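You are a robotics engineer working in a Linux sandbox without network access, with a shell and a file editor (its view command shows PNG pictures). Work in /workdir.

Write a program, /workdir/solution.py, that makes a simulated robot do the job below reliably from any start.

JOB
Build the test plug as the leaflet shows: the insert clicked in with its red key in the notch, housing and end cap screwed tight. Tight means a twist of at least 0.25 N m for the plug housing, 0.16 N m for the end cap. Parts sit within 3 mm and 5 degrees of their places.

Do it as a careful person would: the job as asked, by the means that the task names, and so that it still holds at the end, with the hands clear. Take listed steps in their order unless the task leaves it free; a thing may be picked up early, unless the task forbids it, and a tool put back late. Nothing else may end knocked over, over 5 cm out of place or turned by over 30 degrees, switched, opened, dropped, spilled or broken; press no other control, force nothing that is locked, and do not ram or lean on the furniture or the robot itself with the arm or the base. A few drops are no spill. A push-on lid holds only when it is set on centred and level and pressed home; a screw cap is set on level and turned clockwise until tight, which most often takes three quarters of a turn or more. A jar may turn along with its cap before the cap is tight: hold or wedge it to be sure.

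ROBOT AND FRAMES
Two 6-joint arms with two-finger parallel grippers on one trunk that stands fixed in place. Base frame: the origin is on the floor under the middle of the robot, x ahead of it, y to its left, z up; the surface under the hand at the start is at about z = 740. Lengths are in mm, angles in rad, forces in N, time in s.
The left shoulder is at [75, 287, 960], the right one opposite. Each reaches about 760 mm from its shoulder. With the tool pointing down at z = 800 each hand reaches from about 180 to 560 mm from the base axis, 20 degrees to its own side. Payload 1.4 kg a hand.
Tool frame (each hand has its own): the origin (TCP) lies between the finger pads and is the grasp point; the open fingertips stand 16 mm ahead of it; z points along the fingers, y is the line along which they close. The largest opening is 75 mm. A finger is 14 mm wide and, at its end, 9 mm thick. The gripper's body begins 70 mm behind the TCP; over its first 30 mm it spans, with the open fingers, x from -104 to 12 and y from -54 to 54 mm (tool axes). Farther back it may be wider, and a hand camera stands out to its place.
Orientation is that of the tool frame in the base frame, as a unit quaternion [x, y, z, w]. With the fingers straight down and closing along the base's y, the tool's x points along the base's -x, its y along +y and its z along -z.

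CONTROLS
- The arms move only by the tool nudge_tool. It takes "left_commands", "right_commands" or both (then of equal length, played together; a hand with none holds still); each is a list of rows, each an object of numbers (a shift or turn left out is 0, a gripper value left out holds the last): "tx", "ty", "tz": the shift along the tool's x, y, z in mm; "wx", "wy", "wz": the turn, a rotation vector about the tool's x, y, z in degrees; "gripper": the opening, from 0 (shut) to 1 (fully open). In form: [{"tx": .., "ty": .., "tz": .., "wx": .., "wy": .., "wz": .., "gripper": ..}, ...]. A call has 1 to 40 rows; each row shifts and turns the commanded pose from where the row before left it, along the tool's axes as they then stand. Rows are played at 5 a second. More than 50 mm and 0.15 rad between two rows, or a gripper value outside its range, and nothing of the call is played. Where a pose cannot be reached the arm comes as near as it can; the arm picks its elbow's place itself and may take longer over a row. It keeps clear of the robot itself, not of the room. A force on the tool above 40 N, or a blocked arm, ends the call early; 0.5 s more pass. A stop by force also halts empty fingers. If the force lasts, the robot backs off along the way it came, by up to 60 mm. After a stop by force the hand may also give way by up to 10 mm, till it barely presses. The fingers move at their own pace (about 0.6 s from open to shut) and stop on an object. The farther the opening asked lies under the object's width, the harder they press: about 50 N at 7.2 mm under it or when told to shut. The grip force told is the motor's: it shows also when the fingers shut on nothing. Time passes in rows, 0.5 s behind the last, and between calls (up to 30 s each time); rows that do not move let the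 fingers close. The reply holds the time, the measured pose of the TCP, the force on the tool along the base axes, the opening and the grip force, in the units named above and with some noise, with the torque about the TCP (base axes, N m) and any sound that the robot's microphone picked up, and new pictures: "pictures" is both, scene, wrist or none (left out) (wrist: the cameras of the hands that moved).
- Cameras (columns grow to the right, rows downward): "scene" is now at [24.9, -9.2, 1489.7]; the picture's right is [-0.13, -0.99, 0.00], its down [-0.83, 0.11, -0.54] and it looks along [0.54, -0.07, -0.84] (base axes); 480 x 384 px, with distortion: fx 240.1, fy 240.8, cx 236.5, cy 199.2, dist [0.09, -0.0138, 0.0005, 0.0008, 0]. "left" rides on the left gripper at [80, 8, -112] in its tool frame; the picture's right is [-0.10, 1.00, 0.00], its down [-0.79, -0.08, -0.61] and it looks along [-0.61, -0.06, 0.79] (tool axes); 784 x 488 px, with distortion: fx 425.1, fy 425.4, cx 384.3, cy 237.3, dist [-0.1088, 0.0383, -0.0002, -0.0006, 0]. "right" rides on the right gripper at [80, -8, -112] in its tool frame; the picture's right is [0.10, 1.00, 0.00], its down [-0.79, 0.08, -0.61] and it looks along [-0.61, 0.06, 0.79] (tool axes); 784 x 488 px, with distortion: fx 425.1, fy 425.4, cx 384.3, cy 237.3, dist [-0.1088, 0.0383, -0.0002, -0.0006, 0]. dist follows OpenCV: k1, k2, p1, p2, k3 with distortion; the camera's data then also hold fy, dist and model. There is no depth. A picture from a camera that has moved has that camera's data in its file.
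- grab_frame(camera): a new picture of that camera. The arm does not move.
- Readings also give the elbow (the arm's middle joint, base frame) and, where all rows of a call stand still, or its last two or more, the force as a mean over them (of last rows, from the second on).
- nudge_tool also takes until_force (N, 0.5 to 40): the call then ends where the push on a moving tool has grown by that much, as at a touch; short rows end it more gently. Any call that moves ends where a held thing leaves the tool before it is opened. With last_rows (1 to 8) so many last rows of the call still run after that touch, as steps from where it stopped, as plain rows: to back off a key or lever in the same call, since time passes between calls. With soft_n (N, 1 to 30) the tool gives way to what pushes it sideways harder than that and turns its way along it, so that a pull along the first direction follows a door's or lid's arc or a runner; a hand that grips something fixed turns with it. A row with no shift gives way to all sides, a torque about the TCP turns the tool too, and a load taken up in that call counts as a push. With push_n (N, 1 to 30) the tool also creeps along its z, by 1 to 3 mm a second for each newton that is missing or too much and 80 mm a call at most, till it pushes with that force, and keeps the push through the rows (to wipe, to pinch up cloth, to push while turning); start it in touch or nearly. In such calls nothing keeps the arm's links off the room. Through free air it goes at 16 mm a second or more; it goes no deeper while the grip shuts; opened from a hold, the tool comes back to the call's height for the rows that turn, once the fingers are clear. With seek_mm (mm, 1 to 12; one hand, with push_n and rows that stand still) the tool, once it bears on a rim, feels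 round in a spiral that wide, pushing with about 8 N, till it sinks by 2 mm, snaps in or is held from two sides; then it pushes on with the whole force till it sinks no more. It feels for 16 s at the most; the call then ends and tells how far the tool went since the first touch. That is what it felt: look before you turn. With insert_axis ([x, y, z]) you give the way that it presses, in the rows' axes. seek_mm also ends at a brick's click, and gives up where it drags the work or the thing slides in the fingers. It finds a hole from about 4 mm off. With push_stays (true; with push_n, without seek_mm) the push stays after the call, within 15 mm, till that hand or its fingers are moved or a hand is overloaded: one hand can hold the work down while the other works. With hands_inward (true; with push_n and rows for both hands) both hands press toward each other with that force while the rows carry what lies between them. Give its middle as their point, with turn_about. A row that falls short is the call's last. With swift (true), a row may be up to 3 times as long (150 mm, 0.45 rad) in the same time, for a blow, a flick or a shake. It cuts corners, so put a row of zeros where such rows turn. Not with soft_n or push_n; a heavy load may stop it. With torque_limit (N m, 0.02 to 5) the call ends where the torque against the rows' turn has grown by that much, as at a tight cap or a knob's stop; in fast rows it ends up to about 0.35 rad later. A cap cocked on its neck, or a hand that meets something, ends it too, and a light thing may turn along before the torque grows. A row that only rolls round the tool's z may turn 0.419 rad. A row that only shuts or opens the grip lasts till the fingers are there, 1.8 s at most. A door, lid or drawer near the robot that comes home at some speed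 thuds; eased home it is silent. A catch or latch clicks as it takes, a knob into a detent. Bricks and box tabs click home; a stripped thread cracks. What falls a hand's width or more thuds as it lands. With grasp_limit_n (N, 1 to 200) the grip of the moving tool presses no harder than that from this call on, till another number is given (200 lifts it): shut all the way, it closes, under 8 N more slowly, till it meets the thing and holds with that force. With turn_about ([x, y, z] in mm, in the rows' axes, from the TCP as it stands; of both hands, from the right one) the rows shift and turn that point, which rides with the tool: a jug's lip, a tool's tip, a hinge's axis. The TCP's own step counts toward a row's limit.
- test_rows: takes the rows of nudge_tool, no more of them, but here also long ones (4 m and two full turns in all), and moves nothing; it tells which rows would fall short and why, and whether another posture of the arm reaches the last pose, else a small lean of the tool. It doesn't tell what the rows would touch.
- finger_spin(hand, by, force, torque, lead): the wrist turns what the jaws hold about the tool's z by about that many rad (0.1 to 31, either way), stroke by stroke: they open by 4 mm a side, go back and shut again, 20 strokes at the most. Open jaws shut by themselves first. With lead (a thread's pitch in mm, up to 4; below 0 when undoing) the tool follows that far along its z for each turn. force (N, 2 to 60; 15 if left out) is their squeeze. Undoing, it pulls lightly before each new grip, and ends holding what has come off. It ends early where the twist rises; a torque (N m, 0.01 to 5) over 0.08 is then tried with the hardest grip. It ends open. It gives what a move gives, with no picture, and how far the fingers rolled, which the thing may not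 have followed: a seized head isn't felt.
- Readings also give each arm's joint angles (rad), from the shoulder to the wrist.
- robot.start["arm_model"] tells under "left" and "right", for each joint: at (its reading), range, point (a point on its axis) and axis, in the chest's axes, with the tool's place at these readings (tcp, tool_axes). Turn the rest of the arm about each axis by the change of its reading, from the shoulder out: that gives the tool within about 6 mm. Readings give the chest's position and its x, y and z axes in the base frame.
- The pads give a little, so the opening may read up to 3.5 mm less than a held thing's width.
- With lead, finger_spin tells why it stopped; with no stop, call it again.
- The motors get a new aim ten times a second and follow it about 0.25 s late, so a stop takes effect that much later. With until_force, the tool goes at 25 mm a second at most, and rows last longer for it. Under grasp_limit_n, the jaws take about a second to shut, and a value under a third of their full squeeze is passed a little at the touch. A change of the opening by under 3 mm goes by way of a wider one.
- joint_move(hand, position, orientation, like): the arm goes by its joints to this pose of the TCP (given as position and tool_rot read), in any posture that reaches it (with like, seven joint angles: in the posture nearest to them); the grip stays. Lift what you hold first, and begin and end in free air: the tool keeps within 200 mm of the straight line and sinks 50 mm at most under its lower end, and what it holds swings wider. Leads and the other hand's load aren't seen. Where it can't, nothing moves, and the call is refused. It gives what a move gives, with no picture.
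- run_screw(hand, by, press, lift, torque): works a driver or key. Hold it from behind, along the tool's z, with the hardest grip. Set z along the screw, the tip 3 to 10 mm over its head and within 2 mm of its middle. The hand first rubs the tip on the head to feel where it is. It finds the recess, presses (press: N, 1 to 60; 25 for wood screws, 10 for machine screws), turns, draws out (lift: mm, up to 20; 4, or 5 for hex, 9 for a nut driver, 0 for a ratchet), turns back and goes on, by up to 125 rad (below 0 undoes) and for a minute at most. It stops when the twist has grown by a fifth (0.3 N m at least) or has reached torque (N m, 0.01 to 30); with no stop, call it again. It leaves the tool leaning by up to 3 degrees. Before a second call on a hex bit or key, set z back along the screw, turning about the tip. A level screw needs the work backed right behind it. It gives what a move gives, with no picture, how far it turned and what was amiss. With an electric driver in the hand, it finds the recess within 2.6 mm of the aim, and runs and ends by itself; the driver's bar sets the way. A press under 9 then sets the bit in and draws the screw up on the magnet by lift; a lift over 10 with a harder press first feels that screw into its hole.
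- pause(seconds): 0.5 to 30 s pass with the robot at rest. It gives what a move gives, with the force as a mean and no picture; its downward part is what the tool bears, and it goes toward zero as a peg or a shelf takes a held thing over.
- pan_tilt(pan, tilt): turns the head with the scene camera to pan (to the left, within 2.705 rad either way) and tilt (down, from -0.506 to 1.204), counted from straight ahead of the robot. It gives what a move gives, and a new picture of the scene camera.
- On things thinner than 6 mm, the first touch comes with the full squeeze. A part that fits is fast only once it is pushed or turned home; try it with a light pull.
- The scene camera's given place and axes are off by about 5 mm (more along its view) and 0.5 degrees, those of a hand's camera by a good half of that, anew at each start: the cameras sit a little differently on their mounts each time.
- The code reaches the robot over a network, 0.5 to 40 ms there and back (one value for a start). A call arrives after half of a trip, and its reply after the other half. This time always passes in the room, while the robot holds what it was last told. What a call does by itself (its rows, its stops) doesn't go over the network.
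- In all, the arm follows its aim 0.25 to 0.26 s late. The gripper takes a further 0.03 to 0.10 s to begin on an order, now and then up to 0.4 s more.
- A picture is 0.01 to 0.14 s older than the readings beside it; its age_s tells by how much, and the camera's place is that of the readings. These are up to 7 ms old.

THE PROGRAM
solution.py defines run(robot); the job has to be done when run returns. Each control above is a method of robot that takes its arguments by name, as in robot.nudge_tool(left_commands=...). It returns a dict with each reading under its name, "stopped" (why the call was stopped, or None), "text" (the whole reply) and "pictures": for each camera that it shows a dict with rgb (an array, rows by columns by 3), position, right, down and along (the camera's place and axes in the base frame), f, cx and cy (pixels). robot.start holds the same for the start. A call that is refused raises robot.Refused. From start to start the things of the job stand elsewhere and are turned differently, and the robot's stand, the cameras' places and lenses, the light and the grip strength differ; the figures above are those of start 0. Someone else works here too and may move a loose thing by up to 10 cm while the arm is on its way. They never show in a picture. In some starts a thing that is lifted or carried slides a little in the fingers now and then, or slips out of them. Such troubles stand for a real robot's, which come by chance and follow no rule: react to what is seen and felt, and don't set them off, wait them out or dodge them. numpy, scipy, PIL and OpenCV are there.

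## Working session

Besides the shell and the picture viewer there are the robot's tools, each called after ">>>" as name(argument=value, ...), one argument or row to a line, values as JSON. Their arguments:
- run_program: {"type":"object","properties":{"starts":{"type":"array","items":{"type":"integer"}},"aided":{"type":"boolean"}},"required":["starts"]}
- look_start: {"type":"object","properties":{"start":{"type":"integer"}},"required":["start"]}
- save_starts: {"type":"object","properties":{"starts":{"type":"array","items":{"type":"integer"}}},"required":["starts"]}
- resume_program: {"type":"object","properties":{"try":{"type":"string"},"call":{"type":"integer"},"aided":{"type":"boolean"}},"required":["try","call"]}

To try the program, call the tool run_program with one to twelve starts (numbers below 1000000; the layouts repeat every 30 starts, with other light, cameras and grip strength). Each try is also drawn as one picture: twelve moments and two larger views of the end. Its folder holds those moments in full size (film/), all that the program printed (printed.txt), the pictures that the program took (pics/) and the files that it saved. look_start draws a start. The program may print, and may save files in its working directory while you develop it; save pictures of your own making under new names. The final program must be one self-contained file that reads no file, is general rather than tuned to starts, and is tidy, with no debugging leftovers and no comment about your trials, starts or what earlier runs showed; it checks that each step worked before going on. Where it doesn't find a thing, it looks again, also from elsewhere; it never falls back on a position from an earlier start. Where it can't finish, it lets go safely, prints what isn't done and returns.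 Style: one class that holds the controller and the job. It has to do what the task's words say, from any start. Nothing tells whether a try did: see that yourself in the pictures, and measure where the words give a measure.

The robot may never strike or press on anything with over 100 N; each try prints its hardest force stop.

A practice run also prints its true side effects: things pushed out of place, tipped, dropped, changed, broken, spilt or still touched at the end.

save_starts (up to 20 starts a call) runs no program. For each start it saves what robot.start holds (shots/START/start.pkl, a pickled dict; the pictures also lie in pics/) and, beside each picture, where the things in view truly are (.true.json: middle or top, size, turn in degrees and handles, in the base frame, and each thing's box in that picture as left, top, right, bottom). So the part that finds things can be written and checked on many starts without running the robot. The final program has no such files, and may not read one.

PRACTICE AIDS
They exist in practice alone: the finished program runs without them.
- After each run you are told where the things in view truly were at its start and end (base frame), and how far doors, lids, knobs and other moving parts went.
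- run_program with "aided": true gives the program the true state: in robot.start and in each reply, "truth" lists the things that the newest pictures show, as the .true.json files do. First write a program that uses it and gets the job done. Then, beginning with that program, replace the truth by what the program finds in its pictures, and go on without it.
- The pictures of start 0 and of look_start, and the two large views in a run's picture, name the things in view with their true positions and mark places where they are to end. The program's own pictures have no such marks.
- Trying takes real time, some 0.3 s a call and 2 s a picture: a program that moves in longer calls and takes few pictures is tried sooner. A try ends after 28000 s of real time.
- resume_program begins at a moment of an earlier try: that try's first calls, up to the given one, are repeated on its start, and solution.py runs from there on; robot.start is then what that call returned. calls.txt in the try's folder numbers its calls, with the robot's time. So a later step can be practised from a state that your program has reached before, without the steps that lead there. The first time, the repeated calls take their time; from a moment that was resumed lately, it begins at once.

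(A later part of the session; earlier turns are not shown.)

```bash
cd /workdir && cat dev/arm.py dev/room.py dev/scene.py
```

```text
from vis import *


def make_arm(model, chest):
    used = [i for i, axis in enumerate(model["axis"]) if np.any(axis)]
    low, high = np.array(model["range"])[used].T
    return SimpleNamespace(used=used, zero=np.array(model["at"])[used], low=low, high=high, errors=np.zeros(6),
                           points=apply(chest, np.array(model["point"])[used]),
                           axes=unit(np.array(model["axis"])[used] @ chest[:3, :3].T),
                           tool=chest @ frame_of_axes(model["tcp"], model["tool_axes"]))


def chain(arm, joints):
    """For rows of joint angles: the tool's poses, the joints' places, and how the tool moves with each joint."""
    pose, places, axes = np.tile(np.eye(4), (len(joints), 1, 1)), [], []
    for point, axis, angle in zip(arm.points, arm.axes, (joints - arm.zero).T):
        places.append(pose[:, :3, :3] @ point + pose[:, :3, 3])
        axes.append(pose[:, :3, :3] @ axis)
        turn = frame(rotvec=angle[:, None] * axis)
        turn[:, :3, 3] = point - turn[:, :3, :3] @ point
        pose = pose @ turn
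    pose, places, axes = pose @ arm.tool, np.stack(places, axis=1), np.stack(axes, axis=1)
    return pose, places, np.concatenate([np.cross(axes, pose[:, None, :3, 3] - places), axes], axis=2)


def gap_between(start, end):
    """Shift and turn, along the base axes, from one pose to another."""
    return np.concatenate([end[..., :3, 3] - start[..., :3, 3], turn_of(end @ inverse(start))], axis=-1)


def bearing(vectors):
    return np.arctan2(vectors[..., 1], vectors[..., 0])


def solve(arm, poses, seed=None, margin=0.06):
    """True joint angles for an array of tool poses, and which poses they reach within the joints' ranges."""
    joints = np.zeros((len(poses), 6)) + ((0, 0.4, 1.7, 0.9, 1.57, 0) if seed is None else seed)
    if seed is None:
        swing = bearing(poses[:, :3, 3] - arm.points[0]) - bearing(arm.points[3] - arm.points[0])
        joints[:, 0] = arm.zero[0] + arm.axes[0, 2] * ((swing + np.pi) % (2 * np.pi) - np.pi)
    scale, missed = np.array([1, 1, 1, 200, 200, 200.0]), np.ones(len(poses), bool)
    for _ in range(24):
        index = np.flatnonzero(missed)
        if not len(index):
            break
        tools, _, motion = chain(arm, joints[index])
        gap, motion = gap_between(tools, poses[index]) * scale, motion * scale
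        step = np.linalg.solve(motion @ np.swapaxes(motion, 1, 2) + 100 * np.eye(6), motion @ gap[..., None])[..., 0]
        step /= np.maximum(np.abs(step).max(axis=1, keepdims=True) / 0.5, 1)
        joints[index] = np.clip(joints[index] + step, arm.low + arm.errors + margin, arm.high + arm.errors - margin)
        missed[index] = np.linalg.norm(gap, axis=1) > 0.1
    return joints, ~missed
from scene import *

DOWN = np.diag([-1.0, 1.0, -1.0, 1.0])
AZIMUTHS = np.radians(np.arange(0, 360, 15))
TILTS = np.radians([-45, -35, -25, -10, 0, 10, 20, 30, 38, 45, 55])


def pointing(azimuth, tilt):
    """The tool with its camera looking along the azimuth, and its fingers tilted that way from straight down."""
    azimuth, tilt = (np.asarray(angle, float)[..., None] for angle in (azimuth, tilt))
    return frame(rotvec=azimuth * UP) @ frame(rotvec=tilt * (0, -1, 0)) @ DOWN


def raised(pose, height):
    return frame(np.asarray(height, float)[..., None] * UP) @ pose


def block(pose, x, y, low, high, radius=0.0):
    """An obstacle: a box of half widths x and y, grown sideways by a radius."""
    return inverse(pose @ frame((0, 0, (low + high) / 2))), np.array([x, y, (high - low) / 2]), radius


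def clearance(points, obstacles):
    """The distance of each point from the nearest obstacle."""
    nearest = np.full(points.shape[:-1], 1e3, np.float32)
    for to_local, half, radius in obstacles:
        x, y, z = np.moveaxis(np.abs(points @ np.float32(to_local[:3, :3].T) + np.float32(to_local[:3, 3])) - np.float32(half), -1, 0)
        side = np.hypot(np.maximum(x, 0), np.maximum(y, 0)) + np.minimum(np.maximum(x, y), 0) - np.float32(radius)
        nearest = np.minimum(nearest, np.hypot(np.maximum(side, 0), np.maximum(z, 0)) + np.minimum(np.maximum(side, z), 0))
    return nearest


def hand_balls(opening):
    """Balls (x, y, z, radius) in the tool's axes that fill the fingers, the gripper's body and the camera."""
    finger = [(5.2, 0, 16, 0), (-5.3, 0, 16, 0), (6, 3, 16, 0), (-5, 3, 16, 0), (6, 5, 2, 0), (-8, 5, 2, 1), (-17, 1, 3, 1),
              (6, 8, -12, 1), (-12, 8, -12, 2), (-30, 2, -12, 2), (9, 12, -30, 3), (-18, 12, -30, 3), (-45, 4, -29, 3),
              (13, 18, -52, 5), (-20, 18, -52, 5), (-62, 8, -50, 5)]
    fingers = [(x, side * (y + opening / 2), z, radius) for x, y, z, radius in finger for side in (-1, 1)]
    body = [(x, y, -80, 14) for x in (-94, -70, -46, -22, 2) for y in (-44, -15, 15, 44)]
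    return np.array(fingers + body + [(87, 0, -121, 36), (45, 0, -135, 28), (-44, 0, -125, 58), (-44, 0, -170, 55)], float)
from arm import *

TABLE = 740.0
BOARD = (36.0, 160.0, 6.0)
SIZES = {"ring": (21.2, 4.2), "insert": (13, 49), "sleeve": (12.6, 21), "housing": (21, 61.4), "cap": (17, 19.4)}
SHEET_LEAN, SHEET_WIDTH, SHEET_HEIGHT = np.radians(27), 420.0, 297.0


def share(values, none, full):
    return np.clip((values - none) / (full - none), 0, 1)


def colour_maps(view):
    red, green, blue = np.moveaxis(view.rgb, -1, 0)
    level = np.maximum(view.rgb.max(axis=-1), 40)
    return SimpleNamespace(grey=view.rgb.mean(axis=-1), blue=(blue - red) / level, orange=(red - blue) / level,
                           green=(green - np.maximum(red, blue)) / level, red=(red - green) / level,
                           tint=np.ptp(view.rgb, axis=-1) / level)


def mean_at(view, image, poses, points):
    """For each pose, the mean of an image over points that move with the pose."""
    return np.concatenate([sample(image, project(view, apply(inverse(view.pose) @ some, points))).mean(axis=1)
                           for some in np.array_split(poses, 1 + len(poses) // 8000)])


def poses_round(middle, spans, steps):
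    """Poses on a grid of shifts along x and y and turns about z."""
    grid = grid_of(*(np.arange(-span, span + step / 2, step) for span, step in zip(spans, steps)))
    return middle @ frame(grid * (1, 1, 0), grid * UP)


def best_pose(rate, middle, spans, steps):
    """The pose near middle that is rated highest, and its rating."""
    for _ in range(3):
        poses = poses_round(middle, spans, steps)
        ratings = rate(poses)
        middle, spans, steps = poses[ratings.argmax()], np.multiply(steps, 4 / 3), np.divide(steps, 3)
    return middle, ratings.max()


def rectangle(x, y, z, count=5):
    """Points on the four sides of a rectangle, side by side."""
    along = np.linspace(-0.85, 0.85, count)
    return [grid_of([side * x], y * along, [z]) for side in (-1, 1)] + [grid_of(x * along, [side * y], [z]) for side in (-1, 1)]


def find_board(view):
    """The peg board, a dark strip on the light bench. Its x points to the robot's side."""
    maps, (x, y, z) = colour_maps(view), BOARD
    dark, light = share(maps.grey, 165, 115) * share(maps.tint, 0.45, 0.3), share(maps.grey, 115, 165)

    def rate(poses):
        inside = mean_at(view, dark, poses, np.vstack(rectangle(x - 5, y - 5, z)))
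        likely = inside >= np.sort(inside)[-min(len(poses), 8000)]
        sides = [mean_at(view, light, poses[likely], side) for side in rectangle(x + 6, y + 6, z - 2, 9)]
        inside[likely] += np.mean(sides, axis=0)
        return inside / 2

    pose, rating = best_pose(rate, frame((480, 0, TABLE)), (300, 450, np.pi / 2), (10, 10, 0.1))
    return pose @ frame(rotvec=UP * np.pi * (pose[:2, 0] @ pose[:2, 3] > 0)), rating


def find_fixture(view, middle, spans, steps):
    """The fixture, a blue plate with a light block and a label."""
    maps = colour_maps(view)
    blue = share(maps.blue, 0.1, 0.4)
    plate = np.vstack(rectangle(46, 61, PLATE)[2:] + [grid_of((-45, 45), (-55, -42, 42, 55), [PLATE]),
                                                     grid_of((-20, 0, 20), (-50, 50), [PLATE])])
    plain = np.vstack(rectangle(56, 71, 2) + rectangle(24, 30, BLOCK, 3) + [grid_of([40], np.linspace(-22, 22, 9), [9.5])])
    bore = grid_of((-5, 5), (-5, 5), [RIM])

    def rate(poses):
        rating = mean_at(view, blue, poses, plate)
        likely = rating >= np.sort(rating)[-min(len(poses), 8000)]
        rating[likely] += (1.5 * mean_at(view, 1 - blue, poses[likely], plain)
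                           + 0.5 * mean_at(view, share(maps.grey, 160, 40) * (1 - blue), poses[likely], bore))
        return rating / 3

    return best_pose(rate, middle, spans, steps)


def on_sheet(places):
    """Points on the leaflet's printed face. Its frame lies at the middle of the lower edge, with x to the front."""
    return apply(frame(rotvec=(0, -SHEET_LEAN, 0)), np.pad(places, ((0, 0), (1, 0))))


def find_leaflet(view, board):
    """The leaflet, which leans behind the board, from the colours of its print."""
    maps = colour_maps(view)
    marks = [(share(maps.orange, 0.25, 0.7), [(151, 69), (51, 114), (-13, 132), (-49, 102)]),
             (share(maps.blue, 0.05, 0.4), [(114, 90), (114, 50), (188, 90), (188, 50), (151, 98), (15, 50), (65, 39), (85, 53),
                                            (-180, 197), (-130, 188), (-110, 203), (53, 228), (89, 264)]),
             (share(maps.grey, 150, 70), [(y, 293) for y in range(-185, -40, 12)] + [(y, 136) for y in range(108, 200, 12)])]
    marks = [(cv2.GaussianBlur(image, (0, 0), 1.2), on_sheet(places)) for image, places in marks]
    return best_pose(lambda poses: np.mean([mean_at(view, image, poses, points) for image, points in marks], axis=0),
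                     board @ frame((-170, 0, 0)), (140, 240, 0.6), (8, 8, 0.06))


def find_brink(view, board, fixture):
    """The bench's front edge, as a frame on it whose x points off the bench."""
    grey = colour_maps(view).grey
    step = cv2.morphologyEx(cv2.GaussianBlur(grey, (0, 0), 0.7), cv2.MORPH_GRADIENT, np.ones((3, 3), np.uint8))
    sharp, line = step / (step + 12), grid_of([0], np.linspace(-450, 450, 90), [0])
    front = board @ frame((apply(inverse(board), fixture[:3, 3])[0] + 200, 0, 0))
    return best_pose(lambda poses: mean_at(view, sharp, poses, line) - mean_at(view, sharp, poses, line - (18, 0, 0)),
                     front, (130, 0, 0.3), (3, 1, 0.012))


def drum(radius, low, high, count=12):
    return np.vstack([circle_edge(radius, z, ANY, count=count)[:, :3] for z in (low, high)])


def oddness(view, board, size):
    """How far each pixel differs from the bare bench and the bare board; size is in pixels to the mm."""
    grey = colour_maps(view).grey
    corners = project(view, apply(inverse(view.pose) @ board, np.vstack(rectangle(*BOARD, 20) + [
        grid_of((-BOARD[0], BOARD[0]), (-BOARD[1], BOARD[1]), (0, BOARD[2]))])))
    cover = np.zeros(grey.shape, np.uint8)
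    cv2.fillConvexPoly(cover, cv2.convexHull(np.round(corners * 16).astype(np.int32)), 1, shift=4)
    bare = np.float32((cv2.dilate(cover | view.hidden, np.ones((5, 5), np.uint8)) == 0) & (grey > 110))
    filled = (cv2.GaussianBlur(grey * bare, (0, 0), 60 * size) + 0.2) / (cv2.GaussianBlur(bare, (0, 0), 60 * size) + 1e-3)
    bench = cv2.medianBlur(np.uint8(np.clip(np.where(cover | view.hidden, filled, grey), 0, 255)), 2 * int(60 * size) + 1)
    expected = np.float32(np.where(cover, np.median(grey[cover > 0]) if cover.any() else 0, bench))
    slack = np.ones((2 * int(1 + 2 * size) + 1,) * 2, np.uint8)
    odd = np.maximum(np.maximum(grey - cv2.dilate(expected, slack), cv2.erode(expected, slack) - grey) - 6, 0)
    return odd / (odd + 25)


def find_spots(view, bench, names, shunned):
    """The likeliest place of each named part, and its rating. Shunned places are those where it was sought in vain."""
    size = view.focal[0] * -view.pose[2, 2] / (view.pose[2, 3] - TABLE)
    maps = colour_maps(view)
    plain = share(maps.tint, 0.5, 0.3)
    grey = oddness(view, bench.board, size) * plain
    disc = cv2.getStructuringElement(cv2.MORPH_ELLIPSE, (2 * int(10 * size + 0.5) + 1,) * 2)
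    holes = share(cv2.morphologyEx(maps.grey, cv2.MORPH_BLACKHAT, disc), 10, 110) * grey
    images = {"ring": share(maps.green, 0.03, 0.25), "cap": share(maps.orange, 0.3, 0.7) * share(maps.red, 0.1, 0.35),
              "insert": share(maps.blue, 0.3, 0.7), "housing": grey, "sleeve": grey}
    poses = poses_round(bench.board, (320, 440, 0), (3, 3, 1))
    poses = poses[apply(inverse(bench.brink), poses[:, :3, 3])[:, 0] < -15]
    local = apply(inverse(bench.board), poses[:, :3, 3])
    poses[:, 2, 3] += BOARD[2] * (np.abs(local[:, :2]) < BOARD[:2]).all(axis=1)
    weight = share(np.linalg.norm(local, axis=1), 700, 330)
    free, spots = np.float32(view.hidden == 0), {}
    for name in (name for name in images if name in names):
        radius, height = SIZES[name]
        points = np.vstack([drum(0.7 * radius, 0.25 * height, 0.6 * height, 8), drum(0.3 * radius, 0.45 * height, 0.9 * height, 4)])
        rating = mean_at(view, images[name] * free, poses, drum(radius - 2, 4, 11) if name == "ring" else points)
        if images[name] is grey:
            around = mean_at(view, grey * free, poses, drum(radius + 6, 0.4 * height, 0.6 * height))
            rating *= 0.3 + 0.7 * mean_at(view, holes * free, poses, drum(3.5, height - 2, height, 3))
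            rating *= 0.3 + around if name == "housing" else 1.2 - around
        for place in shunned.get(name, ()):
            rating[np.linalg.norm(poses[:, :2, 3] - place[:2], axis=1) < 25] = 0
        best = np.argmax(weight * rating)
        spots[name] = poses[best], rating[best]
        outline = project(view, apply(inverse(view.pose) @ poses[best], drum(radius + 5, 0, height + 5)))
        free = np.minimum(free, cv2.fillConvexPoly(np.ones_like(free), cv2.convexHull(np.int32(outline.round())), 0.3))
    return spots


def hide_scenery(view, fixture, leaflet, height):
    to_camera = inverse(view.pose)
    hide(view, apply(to_camera @ fixture, grid_of((-50, 50), (-65, 65), (-FOOT, PLATE))), 1)
    hide(view, apply(to_camera @ fixture, grid_of((-30, 30), (-36, 36), (PLATE, BLOCK))), 1)
    hide(view, apply(to_camera @ fixture, drum(22, BLOCK, height)), 1)
    hide(view, apply(to_camera @ leaflet, on_sheet([(y, z) for y in (-218, 0, 218) for z in (-8, 150, 310)])), 1)
```

```bash
cd /workdir && cat dev/ctl.py dev/dbg.py dev/collect2.py dev/pv.py
```

```text
from room import *

HANDS = ("left", "right")
MOUNTS = {"left": frame((79.92, 7.87, -112.06), (-0.496, -0.5474, 1.6015)),
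          "right": frame((80.08, -7.96, -111.48), (-0.5335, -0.4835, 1.4155))}
FOLDED = np.array([-1.0, -0.25, 1.75, 1.25, 1.57, 0.0])
PLATFORM = block(frame(), 155, 410, 0, 895)
WIDE = 75.0


class PlugBuilder:
    """Builds the test plug. Steps that go wrong raise RuntimeError, and are then tried again from a new look."""

    def __init__(self, robot):
        self.robot, self.reading = robot, robot.start
        chest = frame_of_axes(self.reading["chest position"], self.reading["chest axes"])
        self.arms = {hand: make_arm(self.reading["arm_model"][hand], chest) for hand in HANDS}
        for hand, arm in self.arms.items():
            arm.mount = find_mount(make_view(self.reading["pictures"][hand]), MOUNTS[hand], self.opening(hand))[0]
            arm.sightings, arm.slack = [], np.eye(4)
        self.bench = None
        self.built, self.loose, self.shunned, self.confirmed = {}, {}, {}, set()
        self.held = None

    # Moving

    def opening(self, hand):
        return self.reading[hand + "_gripper_width"]

    def joints(self, hand):
        """The arm's true joint angles, from the finer reading of the tool's pose."""
        arm, scale = self.arms[hand], np.array([1, 1, 1, 100, 100, 100])
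        read = frame(self.reading[hand + "_position"], Rotation.from_quat(self.reading[hand + "_tool_rot"]).as_rotvec())
        joints = np.array(self.reading[hand + "_joint angles"])[arm.used]
        tools, _, motion = chain(arm, joints[None])
        motion = motion[0] * scale
        return joints + arm.errors + np.linalg.solve(motion @ motion.T + 400 * np.eye(6),
                                                     motion @ (gap_between(tools[0], read) * scale))

    def tool(self, hand):
        arm = self.arms[hand]
        return chain(arm, self.joints(hand)[None])[0][0] @ arm.slack

    def send(self, hand, rows, **options):
        for first in range(0, len(rows), 40):
            self.reading = self.robot.nudge_tool(**{hand + "_commands": rows[first:first + 40]}, **options)
            if self.held and self.opening(hand) < 2 * SIZES[self.held.name][0] - 8:
                name, self.held = self.held.name, None
                raise RuntimeError(f"the {name} slipped out of the fingers")
            if self.reading["stopped"]:
                if "torque_limit" in options and "torque" in self.reading["stopped"]:
                    return
                raise RuntimeError(f"the {hand} arm was stopped: {self.reading['stopped']}")

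    def follow(self, hand, path, pace=40.0, opening=None, rest=0, **options):
        """Moves through a list of true joint angles, by at most pace (mm) in a row."""
        arm, path = self.arms[hand], np.vstack([self.joints(hand), path])
        fine = np.vstack([np.linspace(a, b, 8, endpoint=False) for a, b in zip(path, path[1:])] + [path[-1]])
        poses = chain(arm, fine)[0]
        gaps = gap_between(poses[:-1], poses[1:])
        length = np.r_[0, np.cumsum(np.maximum(np.linalg.norm(gaps[:, :3], axis=1) / pace,
                                               np.linalg.norm(gaps[:, 3:], axis=1) / 0.13) + 1e-9)]
        marks = np.linspace(0, length[-1], 1 + int(np.ceil(length[-1])))
        poses = chain(arm, np.stack([np.interp(marks, length, angles) for angles in (fine - arm.errors).T], axis=1))[0]
        steps = inverse(poses[:-1]) @ poses[1:]
        rows = [dict(zip(("tx", "ty", "tz", "wx", "wy", "wz"), row.tolist()))
                for row in np.hstack([steps[:, :3, 3], np.degrees(turn_of(steps))])]
        if opening is not None:
            rows[0]["gripper"] = min(opening / WIDE, 1.0)
        self.send(hand, rows + [{}] * rest, **options)

    def line(self, hand, goal, start=None):
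        """Joint angles along the straight way to a pose, as far as the arm can follow it, and whether it can."""
        arm, seed = self.arms[hand], self.joints(hand) if start is None else start
        here = chain(arm, seed[None])[0][0]
        gap = gap_between(here, goal)
        shares = np.linspace(0, 1, 2 + int(max(np.linalg.norm(gap[:3]) / 15, np.linalg.norm(gap[3:]) / 0.1)))[1:, None]
        poses = frame(here[:3, 3] + shares * gap[:3], shares * gap[3:]) @ frame(rotvec=turn_of(here))
        path, reached = solve(arm, poses, seed, 0.01)
        return path, reached.all()

    def glide(self, hand, goal, pace=20.0, **options):
        path, reached = self.line(hand, goal @ inverse(self.arms[hand].slack))
        if not reached:
            raise RuntimeError(f"the {hand} arm does not reach")
        self.follow(hand, path, pace, **options)

    def grip(self, hand, opening):
        self.send(hand, [{"gripper": min(opening / WIDE, 1.0)}, {}, {}])

    def obstacles(self, without=None):
        bench = self.bench
        top = max([RIM] + [z + SIZES[name][1] for name, z in self.built.items()])
        things = [PLATFORM, block(bench.board, BOARD[0], BOARD[1], -50, BOARD[2] + 3),
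                  block(bench.leaflet @ frame(rotvec=(0, -SHEET_LEAN, 0)) @ frame((-55, 0, 0)), 59, 216, -60, 303),
                  block(bench.fixture, 51, 66, -50, 13), block(bench.fixture, 31, 37, 0, BLOCK + 1),
                  block(bench.fixture, 0, 0, 0, top, 23)]
        for name, pose in self.loose.items():
            if name != without:
                radius, height = SIZES[name if name in self.confirmed or name != "sleeve" else "housing"]
                doubt = 1 if name in self.confirmed else 6
                things.append(block(pose, 0, 0, -doubt, height + doubt, radius + doubt))
        return things

    def room(self, hand, joints, balls, obstacles):
        """For rows of joint angles: how far the hand (or other balls) and the forearm stay from the obstacles."""
        poses, places, _ = chain(self.arms[hand], joints)
        forearm = places[:, 3:4] + np.array([0, 0.25, 0.5, 0.75])[:, None] * (places[:, 2:3] - places[:, 3:4])
        points = np.float32(np.concatenate([apply(poses, balls[:, :3]), forearm], axis=1))
        return (clearance(points, obstacles) - np.r_[balls[:, 3], [52] * 4]).min(axis=1)

    def travel(self, hand, goal, opening=None):
        """Goes to joint angles by the lowest way that keeps clear of everything."""
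        arm, start = self.arms[hand], self.joints(hand)
        balls = hand_balls(max(self.opening(hand), opening or 0))
        if self.held:
            radius, height = SIZES[self.held.name]
            balls = np.vstack([balls, np.pad(apply(self.held.pose, drum(radius, 0, height, 8)), ((0, 0), (0, 1)))])
        obstacles = self.obstacles() + [block(frame(), 2000, 2000, 0, TABLE + 55)]
        ends, ways = chain(arm, np.array([start, goal]))[0], []
        for fold in (0, 0.3, 0.6, 1):
            for height in TABLE + np.array([90, 115, 140, 165, 190, 220, 260]):
                up, down = (self.line(hand, raised(pose, max(height - pose[2, 3], 0)), joints)[0]
                            for pose, joints in zip(ends, (start, goal)))
                over = np.linspace(up[-1], down[-1], 31)
                over[:, 1:] += (FOLDED[1:] - over[:, 1:]) * fold * np.minimum(1, 4 * np.sin(np.linspace(0, np.pi, 31)) / np.pi)[:, None]
                ways.append((self.room(hand, over, balls, obstacles).min(), np.vstack([up, over, down[::-1], goal])))
                if ways[-1][0] > 15:
                    break
            if ways[-1][0] > 15:
                break
        gap, way = max(ways, key=lambda way: way[0])
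        if gap < 0:
            raise RuntimeError(f"there is no clear way for the {hand} arm")
        arm.slack = np.eye(4)
        self.follow(hand, way, opening=opening)

    def travel_to(self, hand, pose, opening=None):
        joints, reached = solve(self.arms[hand], pose[None], margin=0.02)
        if not reached[0]:
            raise RuntimeError(f"the {hand} arm does not reach")
        self.travel(hand, joints[0], opening)

    def park(self, hand):
        """Folds the arm away to its side, out of the head camera's view."""
        joints = self.joints(hand)
        if np.abs(joints - FOLDED).max() < 0.2:
            return
        if self.bench is None:
            self.follow(hand, [np.r_[joints[0], FOLDED[1:]], FOLDED])
        else:
            self.travel(hand, FOLDED, WIDE)

    def strain(self, hand, poses, balls, obstacles, lift=30):
        """A cost for each tool pose: infinite where the arm cannot work there, higher where room is short."""
        arm, flat = self.arms[hand], poses.reshape(-1, 4, 4)
        cost = np.full(len(flat), np.inf)
        outward = flat[:, :3, 3] - arm.points[0]
        index = np.flatnonzero((np.linalg.norm(outward, axis=1) < 780) & (flat[:, 2, 2] < -0.5))
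        if len(index):
            joints, reached = solve(arm, flat[index], margin=0.1)
            index, joints = index[reached], joints[reached]
        if len(index):
            beyond = frame(12 * unit(outward[index] * (1, 1, 0)) + lift * UP) @ flat[index]
            reached = solve(arm, beyond, joints, 0.04)[1]
            gap = self.room(hand, joints, balls, obstacles)
            tight = np.minimum(joints - arm.low, arm.high - joints).min(axis=1)
            cost[index] = np.where(reached & (gap > 0), 6 * share(gap, 14, 0) ** 2 + share(tight, 0.3, 0.1), np.inf)
        return cost.reshape(poses.shape[:-2])

    # Looking

    def look(self, hand):
        arm = self.arms[hand]
        view = make_view(self.robot.grab_frame(camera=hand)["pictures"][hand])
        view.pose = self.tool(hand) @ arm.mount
        hide_gripper(view, arm.mount, self.opening(hand))
        return view

    def look_from_head(self):
        for hand in HANDS:
            self.park(hand)
        view = make_view(self.robot.grab_frame(camera="scene")["pictures"]["scene"])
        view.pose[:3, 3] += self.bench.shift if self.bench else 0
        return view

    def find_bench(self):
        """Finds the peg board, the fixture, the leaflet and the bench's edge, turning the head if need be."""
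        for pan in (None, 0.0, -0.5, 0.5, -0.25, 0.25):
            if pan is not None:
                self.robot.pan_tilt(pan=pan, tilt=1.0)
            view = self.look_from_head()
            board, board_rating = find_board(view)
            fixture, fixture_rating = find_fixture(view, board @ frame((190, 0, FOOT)), (130, 260, np.pi), (8, 8, 0.13))
            leaflet, leaflet_rating = find_leaflet(view, board)
            if board_rating > 0.7 and fixture_rating > 0.72 and leaflet_rating > 0.2:
                self.bench = SimpleNamespace(board=board, fixture=fixture, leaflet=leaflet, shift=np.zeros(3),
                                             brink=find_brink(view, board, fixture)[0], first=fixture)
                return
        raise RuntimeError("the fixture and its peg board were not found")

    def spots_in(self, view):
        top = max([RIM] + [z + SIZES[name][1] for name, z in self.built.items()])
        hide_scenery(view, self.bench.fixture, self.bench.leaflet, top)
        spots = find_spots(view, self.bench, [name for name in SIZES if name not in self.built], self.shunned)
        return {name: pose for name, (pose, rating) in spots.items() if rating > 0.06}

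    def survey(self):
        self.loose, self.confirmed = self.spots_in(self.look_from_head()), set()

    def viewpoints(self, hand, target, distance):
        """Tool poses (by tilt and azimuth) from which the hand's camera sees a point, and a cost for each."""
        tilts = np.radians([0, 12, 25, 38])[:, None]
        sight = apply(MOUNTS[hand], distance * unit([0, -0.12, 1]))
        poses = frame(target) @ pointing(AZIMUTHS, tilts) @ frame(-sight)
        obstacles = self.obstacles()
        cost = self.strain(hand, poses, hand_balls(WIDE) + (0, 0, 0, 8), obstacles, 0) + 3 * tilts
        eyes = (poses @ MOUNTS[hand])[..., None, :3, 3]
        hidden = clearance(np.float32(target + np.linspace(0.3, 0.9, 9)[:, None] * (eyes - target)), obstacles).min(axis=-1)
        return poses, cost + 4 * share(hidden, 20, 0)

    def sight_fixture(self, hand, view, wide=False):
        """Fits the fixture in a hand's picture, and so learns where the hand truly is."""
        arm, guess = self.arms[hand], self.bench.fixture

        def outline(eye):
            return fixture_outline(eye, self.built)

        if wide:
            guess = find_fixture(view, guess, (55, 55, 0.2), (4, 4, 0.05))[0]
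        fits = [snap(view, outline, inverse(view.pose) @ guess @ frame(rotvec=turn * UP), 9, (20, 20, 20, 0.1, 0.1, 0.1),
                     (10, 7, 5, 4, 3, 2, 1.5, 1.5), RIM) for turn in ((0, np.pi) if wide else (0,))]
        best = max(fits, key=lambda result: result.score)
        if best.score < 0.55 or best.share < 0.3:
            return False
        if best is not fits[0]:
            self.bench.fixture = self.bench.fixture @ frame(rotvec=np.pi * UP)
            self.bench.first = self.bench.first @ frame(rotvec=np.pi * UP)
        seen, joints = inverse(arm.mount @ best.pose), self.joints(hand) - arm.errors
        if best.share > 0.7 and all(np.abs(joints - earlier).max() > 0.25 for earlier, _ in arm.sightings):
            arm.sightings.append((joints, seen))
            self.calibrate()
        arm.slack = inverse(chain(arm, self.joints(hand)[None])[0][0]) @ self.bench.fixture @ seen
        view.pose = self.tool(hand) @ arm.mount
        return True

    def calibrate(self):
        """Finds the errors of the joints' readings and the fixture's place that agree best with all sightings."""
        bench = self.bench

        def misfit(values):
            fixture = frame(values[12:15]) @ bench.first @ frame(rotvec=values[15] * UP)
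            gaps = [gap_between(chain(arm, np.array([joints for joints, _ in arm.sightings]) + errors)[0],
                                fixture @ np.array([seen for _, seen in arm.sightings])) / (1.2, 1.2, 1.2, 0.006, 0.006, 0.006)
                    for arm, errors in zip(self.arms.values(), (values[:6], values[6:12])) if arm.sightings]
            return np.r_[np.vstack(gaps).ravel(), values / np.r_[[0.02, 0.02, 0.02, 0.04, 0.04, 0.04] * 2, 8, 8, 2, 0.03]]

        values = least_squares(misfit, np.zeros(16), loss="soft_l1", f_scale=2, x_scale="jac").x
        for arm, errors in zip(self.arms.values(), (values[:6], values[6:12])):
            arm.errors = errors
        move = frame(np.r_[values[12:14], 0] - bench.shift)
        bench.board, bench.leaflet, bench.brink = move @ bench.board, move @ bench.leaflet, move @ bench.brink
        bench.fixture = frame(values[12:15]) @ bench.first @ frame(rotvec=values[15] * UP)
        bench.shift = np.r_[values[12:14], 0]

    def acquaint(self, hand):
        """Looks at the fixture from several sides, till the errors of this arm are known."""
        arm, visited = self.arms[hand], []
        for _ in range(6):
            if len(arm.sightings) >= 3:
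                return
            poses, cost = self.viewpoints(hand, apply(self.bench.fixture, (0, 0, BLOCK)), 250 + 25 * (len(visited) // 3))
            for pose in visited:
                cost = cost + 5 * share(np.linalg.norm(turn_of(poses @ inverse(pose)), axis=-1), 1.3, 0)
            if np.isinf(cost.min()):
                return
            visited.append(poses[np.unravel_index(cost.argmin(), cost.shape)])
            self.travel_to(hand, visited[-1], WIDE)
            self.sight_fixture(hand, self.look(hand), wide=True)
"""development wrapper: logs calls, keeps pictures"""
import sys,pickle,time,os,traceback;sys.path.insert(0,'/workdir/dev')
import numpy as np
np.set_printoptions(precision=1,suppress=True,linewidth=170)
LOG=None
def log(*a):
    global LOG
    if LOG is None: LOG=open('out.txt','a')
    print(*a,file=LOG,flush=True)
NAMES={'sealing ring':'ring','spacer sleeve':'sleeve','contact insert':'insert','plug housing':'housing','end cap':'cap'}
class Spy:
    def __init__(s,robot,n=0): s.r=robot;s.start=robot.start;s.Refused=robot.Refused;s.n=n;s.truth={};s.pic=None
    def __getattr__(s,name):
        f=getattr(s.r,name)
        def call(**kw):
            r=f(**kw);s.n+=1
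            if name=='grab_frame': s.pic=r['pictures'][kw['camera']];s.truth={NAMES.get(t['name'],t['name']):t for t in r.get('truth',[])}
            else:
                x=[l for l in r['text'].split('\n') if not l.startswith(('t:','left_','right_','chest','head','left joints','right joints'))]
                if x: log('   !',s.n,x)
            return r
        return call
from dbg import *
from ctl import *
def run(robot):
    R=Spy(robot);b=PlugBuilder(R);t=time.time();out=[]
    b.find_bench();b.survey();T=dict(R.truth)
    def keep(h,v,name,guess): out.append(dict(h=h,name=name,guess=guess,pic=R.pic,truth=R.truth,cam=v.pose,mount=b.arms[h].mount,w=b.opening(h),bench=pickle.dumps(b.bench)))
    for h in HANDS:
        try:
            b.acquaint(h);a=b.arms[h];log(h,len(a.sightings),np.degrees(a.errors),b.bench.shift,'slack',a.slack[:3,3],np.degrees(turn_of(a.slack)),R.n,'%.0fs'%(time.time()-t))
        except RuntimeError as e: log('ERR',e);print(e)
        b.park(h)
    b.survey()
    for name,P in list(b.loose.items()):
        V={h:b.viewpoints(h,P[:3,3]+[0,0,20],215) for h in HANDS};h=min(V,key=lambda h:V[h][1].min());poses,c=V[h]
        k=np.unravel_index(c.argmin(),c.shape);log(name,h,k,c.min())
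        b.park(HANDS[h=='left'])
        try: b.travel_to(h,poses[k],WIDE);keep(h,b.look(h),name,P)
        except RuntimeError as e: log('ERR',e);print(e)
    pickle.dump(out,open('looks.pkl','wb'));log('%.0fs'%(time.time()-t))
import sys,glob,pickle,cv2,numpy as np
def pics(run): return pickle.load(open(sorted(glob.glob(f'/workdir/runs/{run}*'))[-1]+'/pics.pkl','rb'))
def grid(ims,cols,out='a'):
    h=max(i.shape[0] for i in ims);w=max(i.shape[1] for i in ims)
    W=np.zeros((h*((len(ims)+cols-1)//cols),w*min(cols,len(ims)),3),np.uint8)
    for i,im in enumerate(ims): W[h*(i//cols):h*(i//cols)+im.shape[0],w*(i%cols):w*(i%cols)+im.shape[1]]=im
    cv2.imwrite(f'/workdir/view/{out}.png',W[...,::-1])
def crop(im,box,s,label=None,rot=True):
    x0,y0,x1,y1=box
    c=cv2.resize(im[y0:y1,x0:x1],None,fx=s,fy=s,interpolation=cv2.INTER_CUBIC)
    if rot:c=c[::-1,::-1].copy()
    if label is not None: cv2.putText(c,str(label),(3,14),0,.5,(255,255,0),1)
    return c
```

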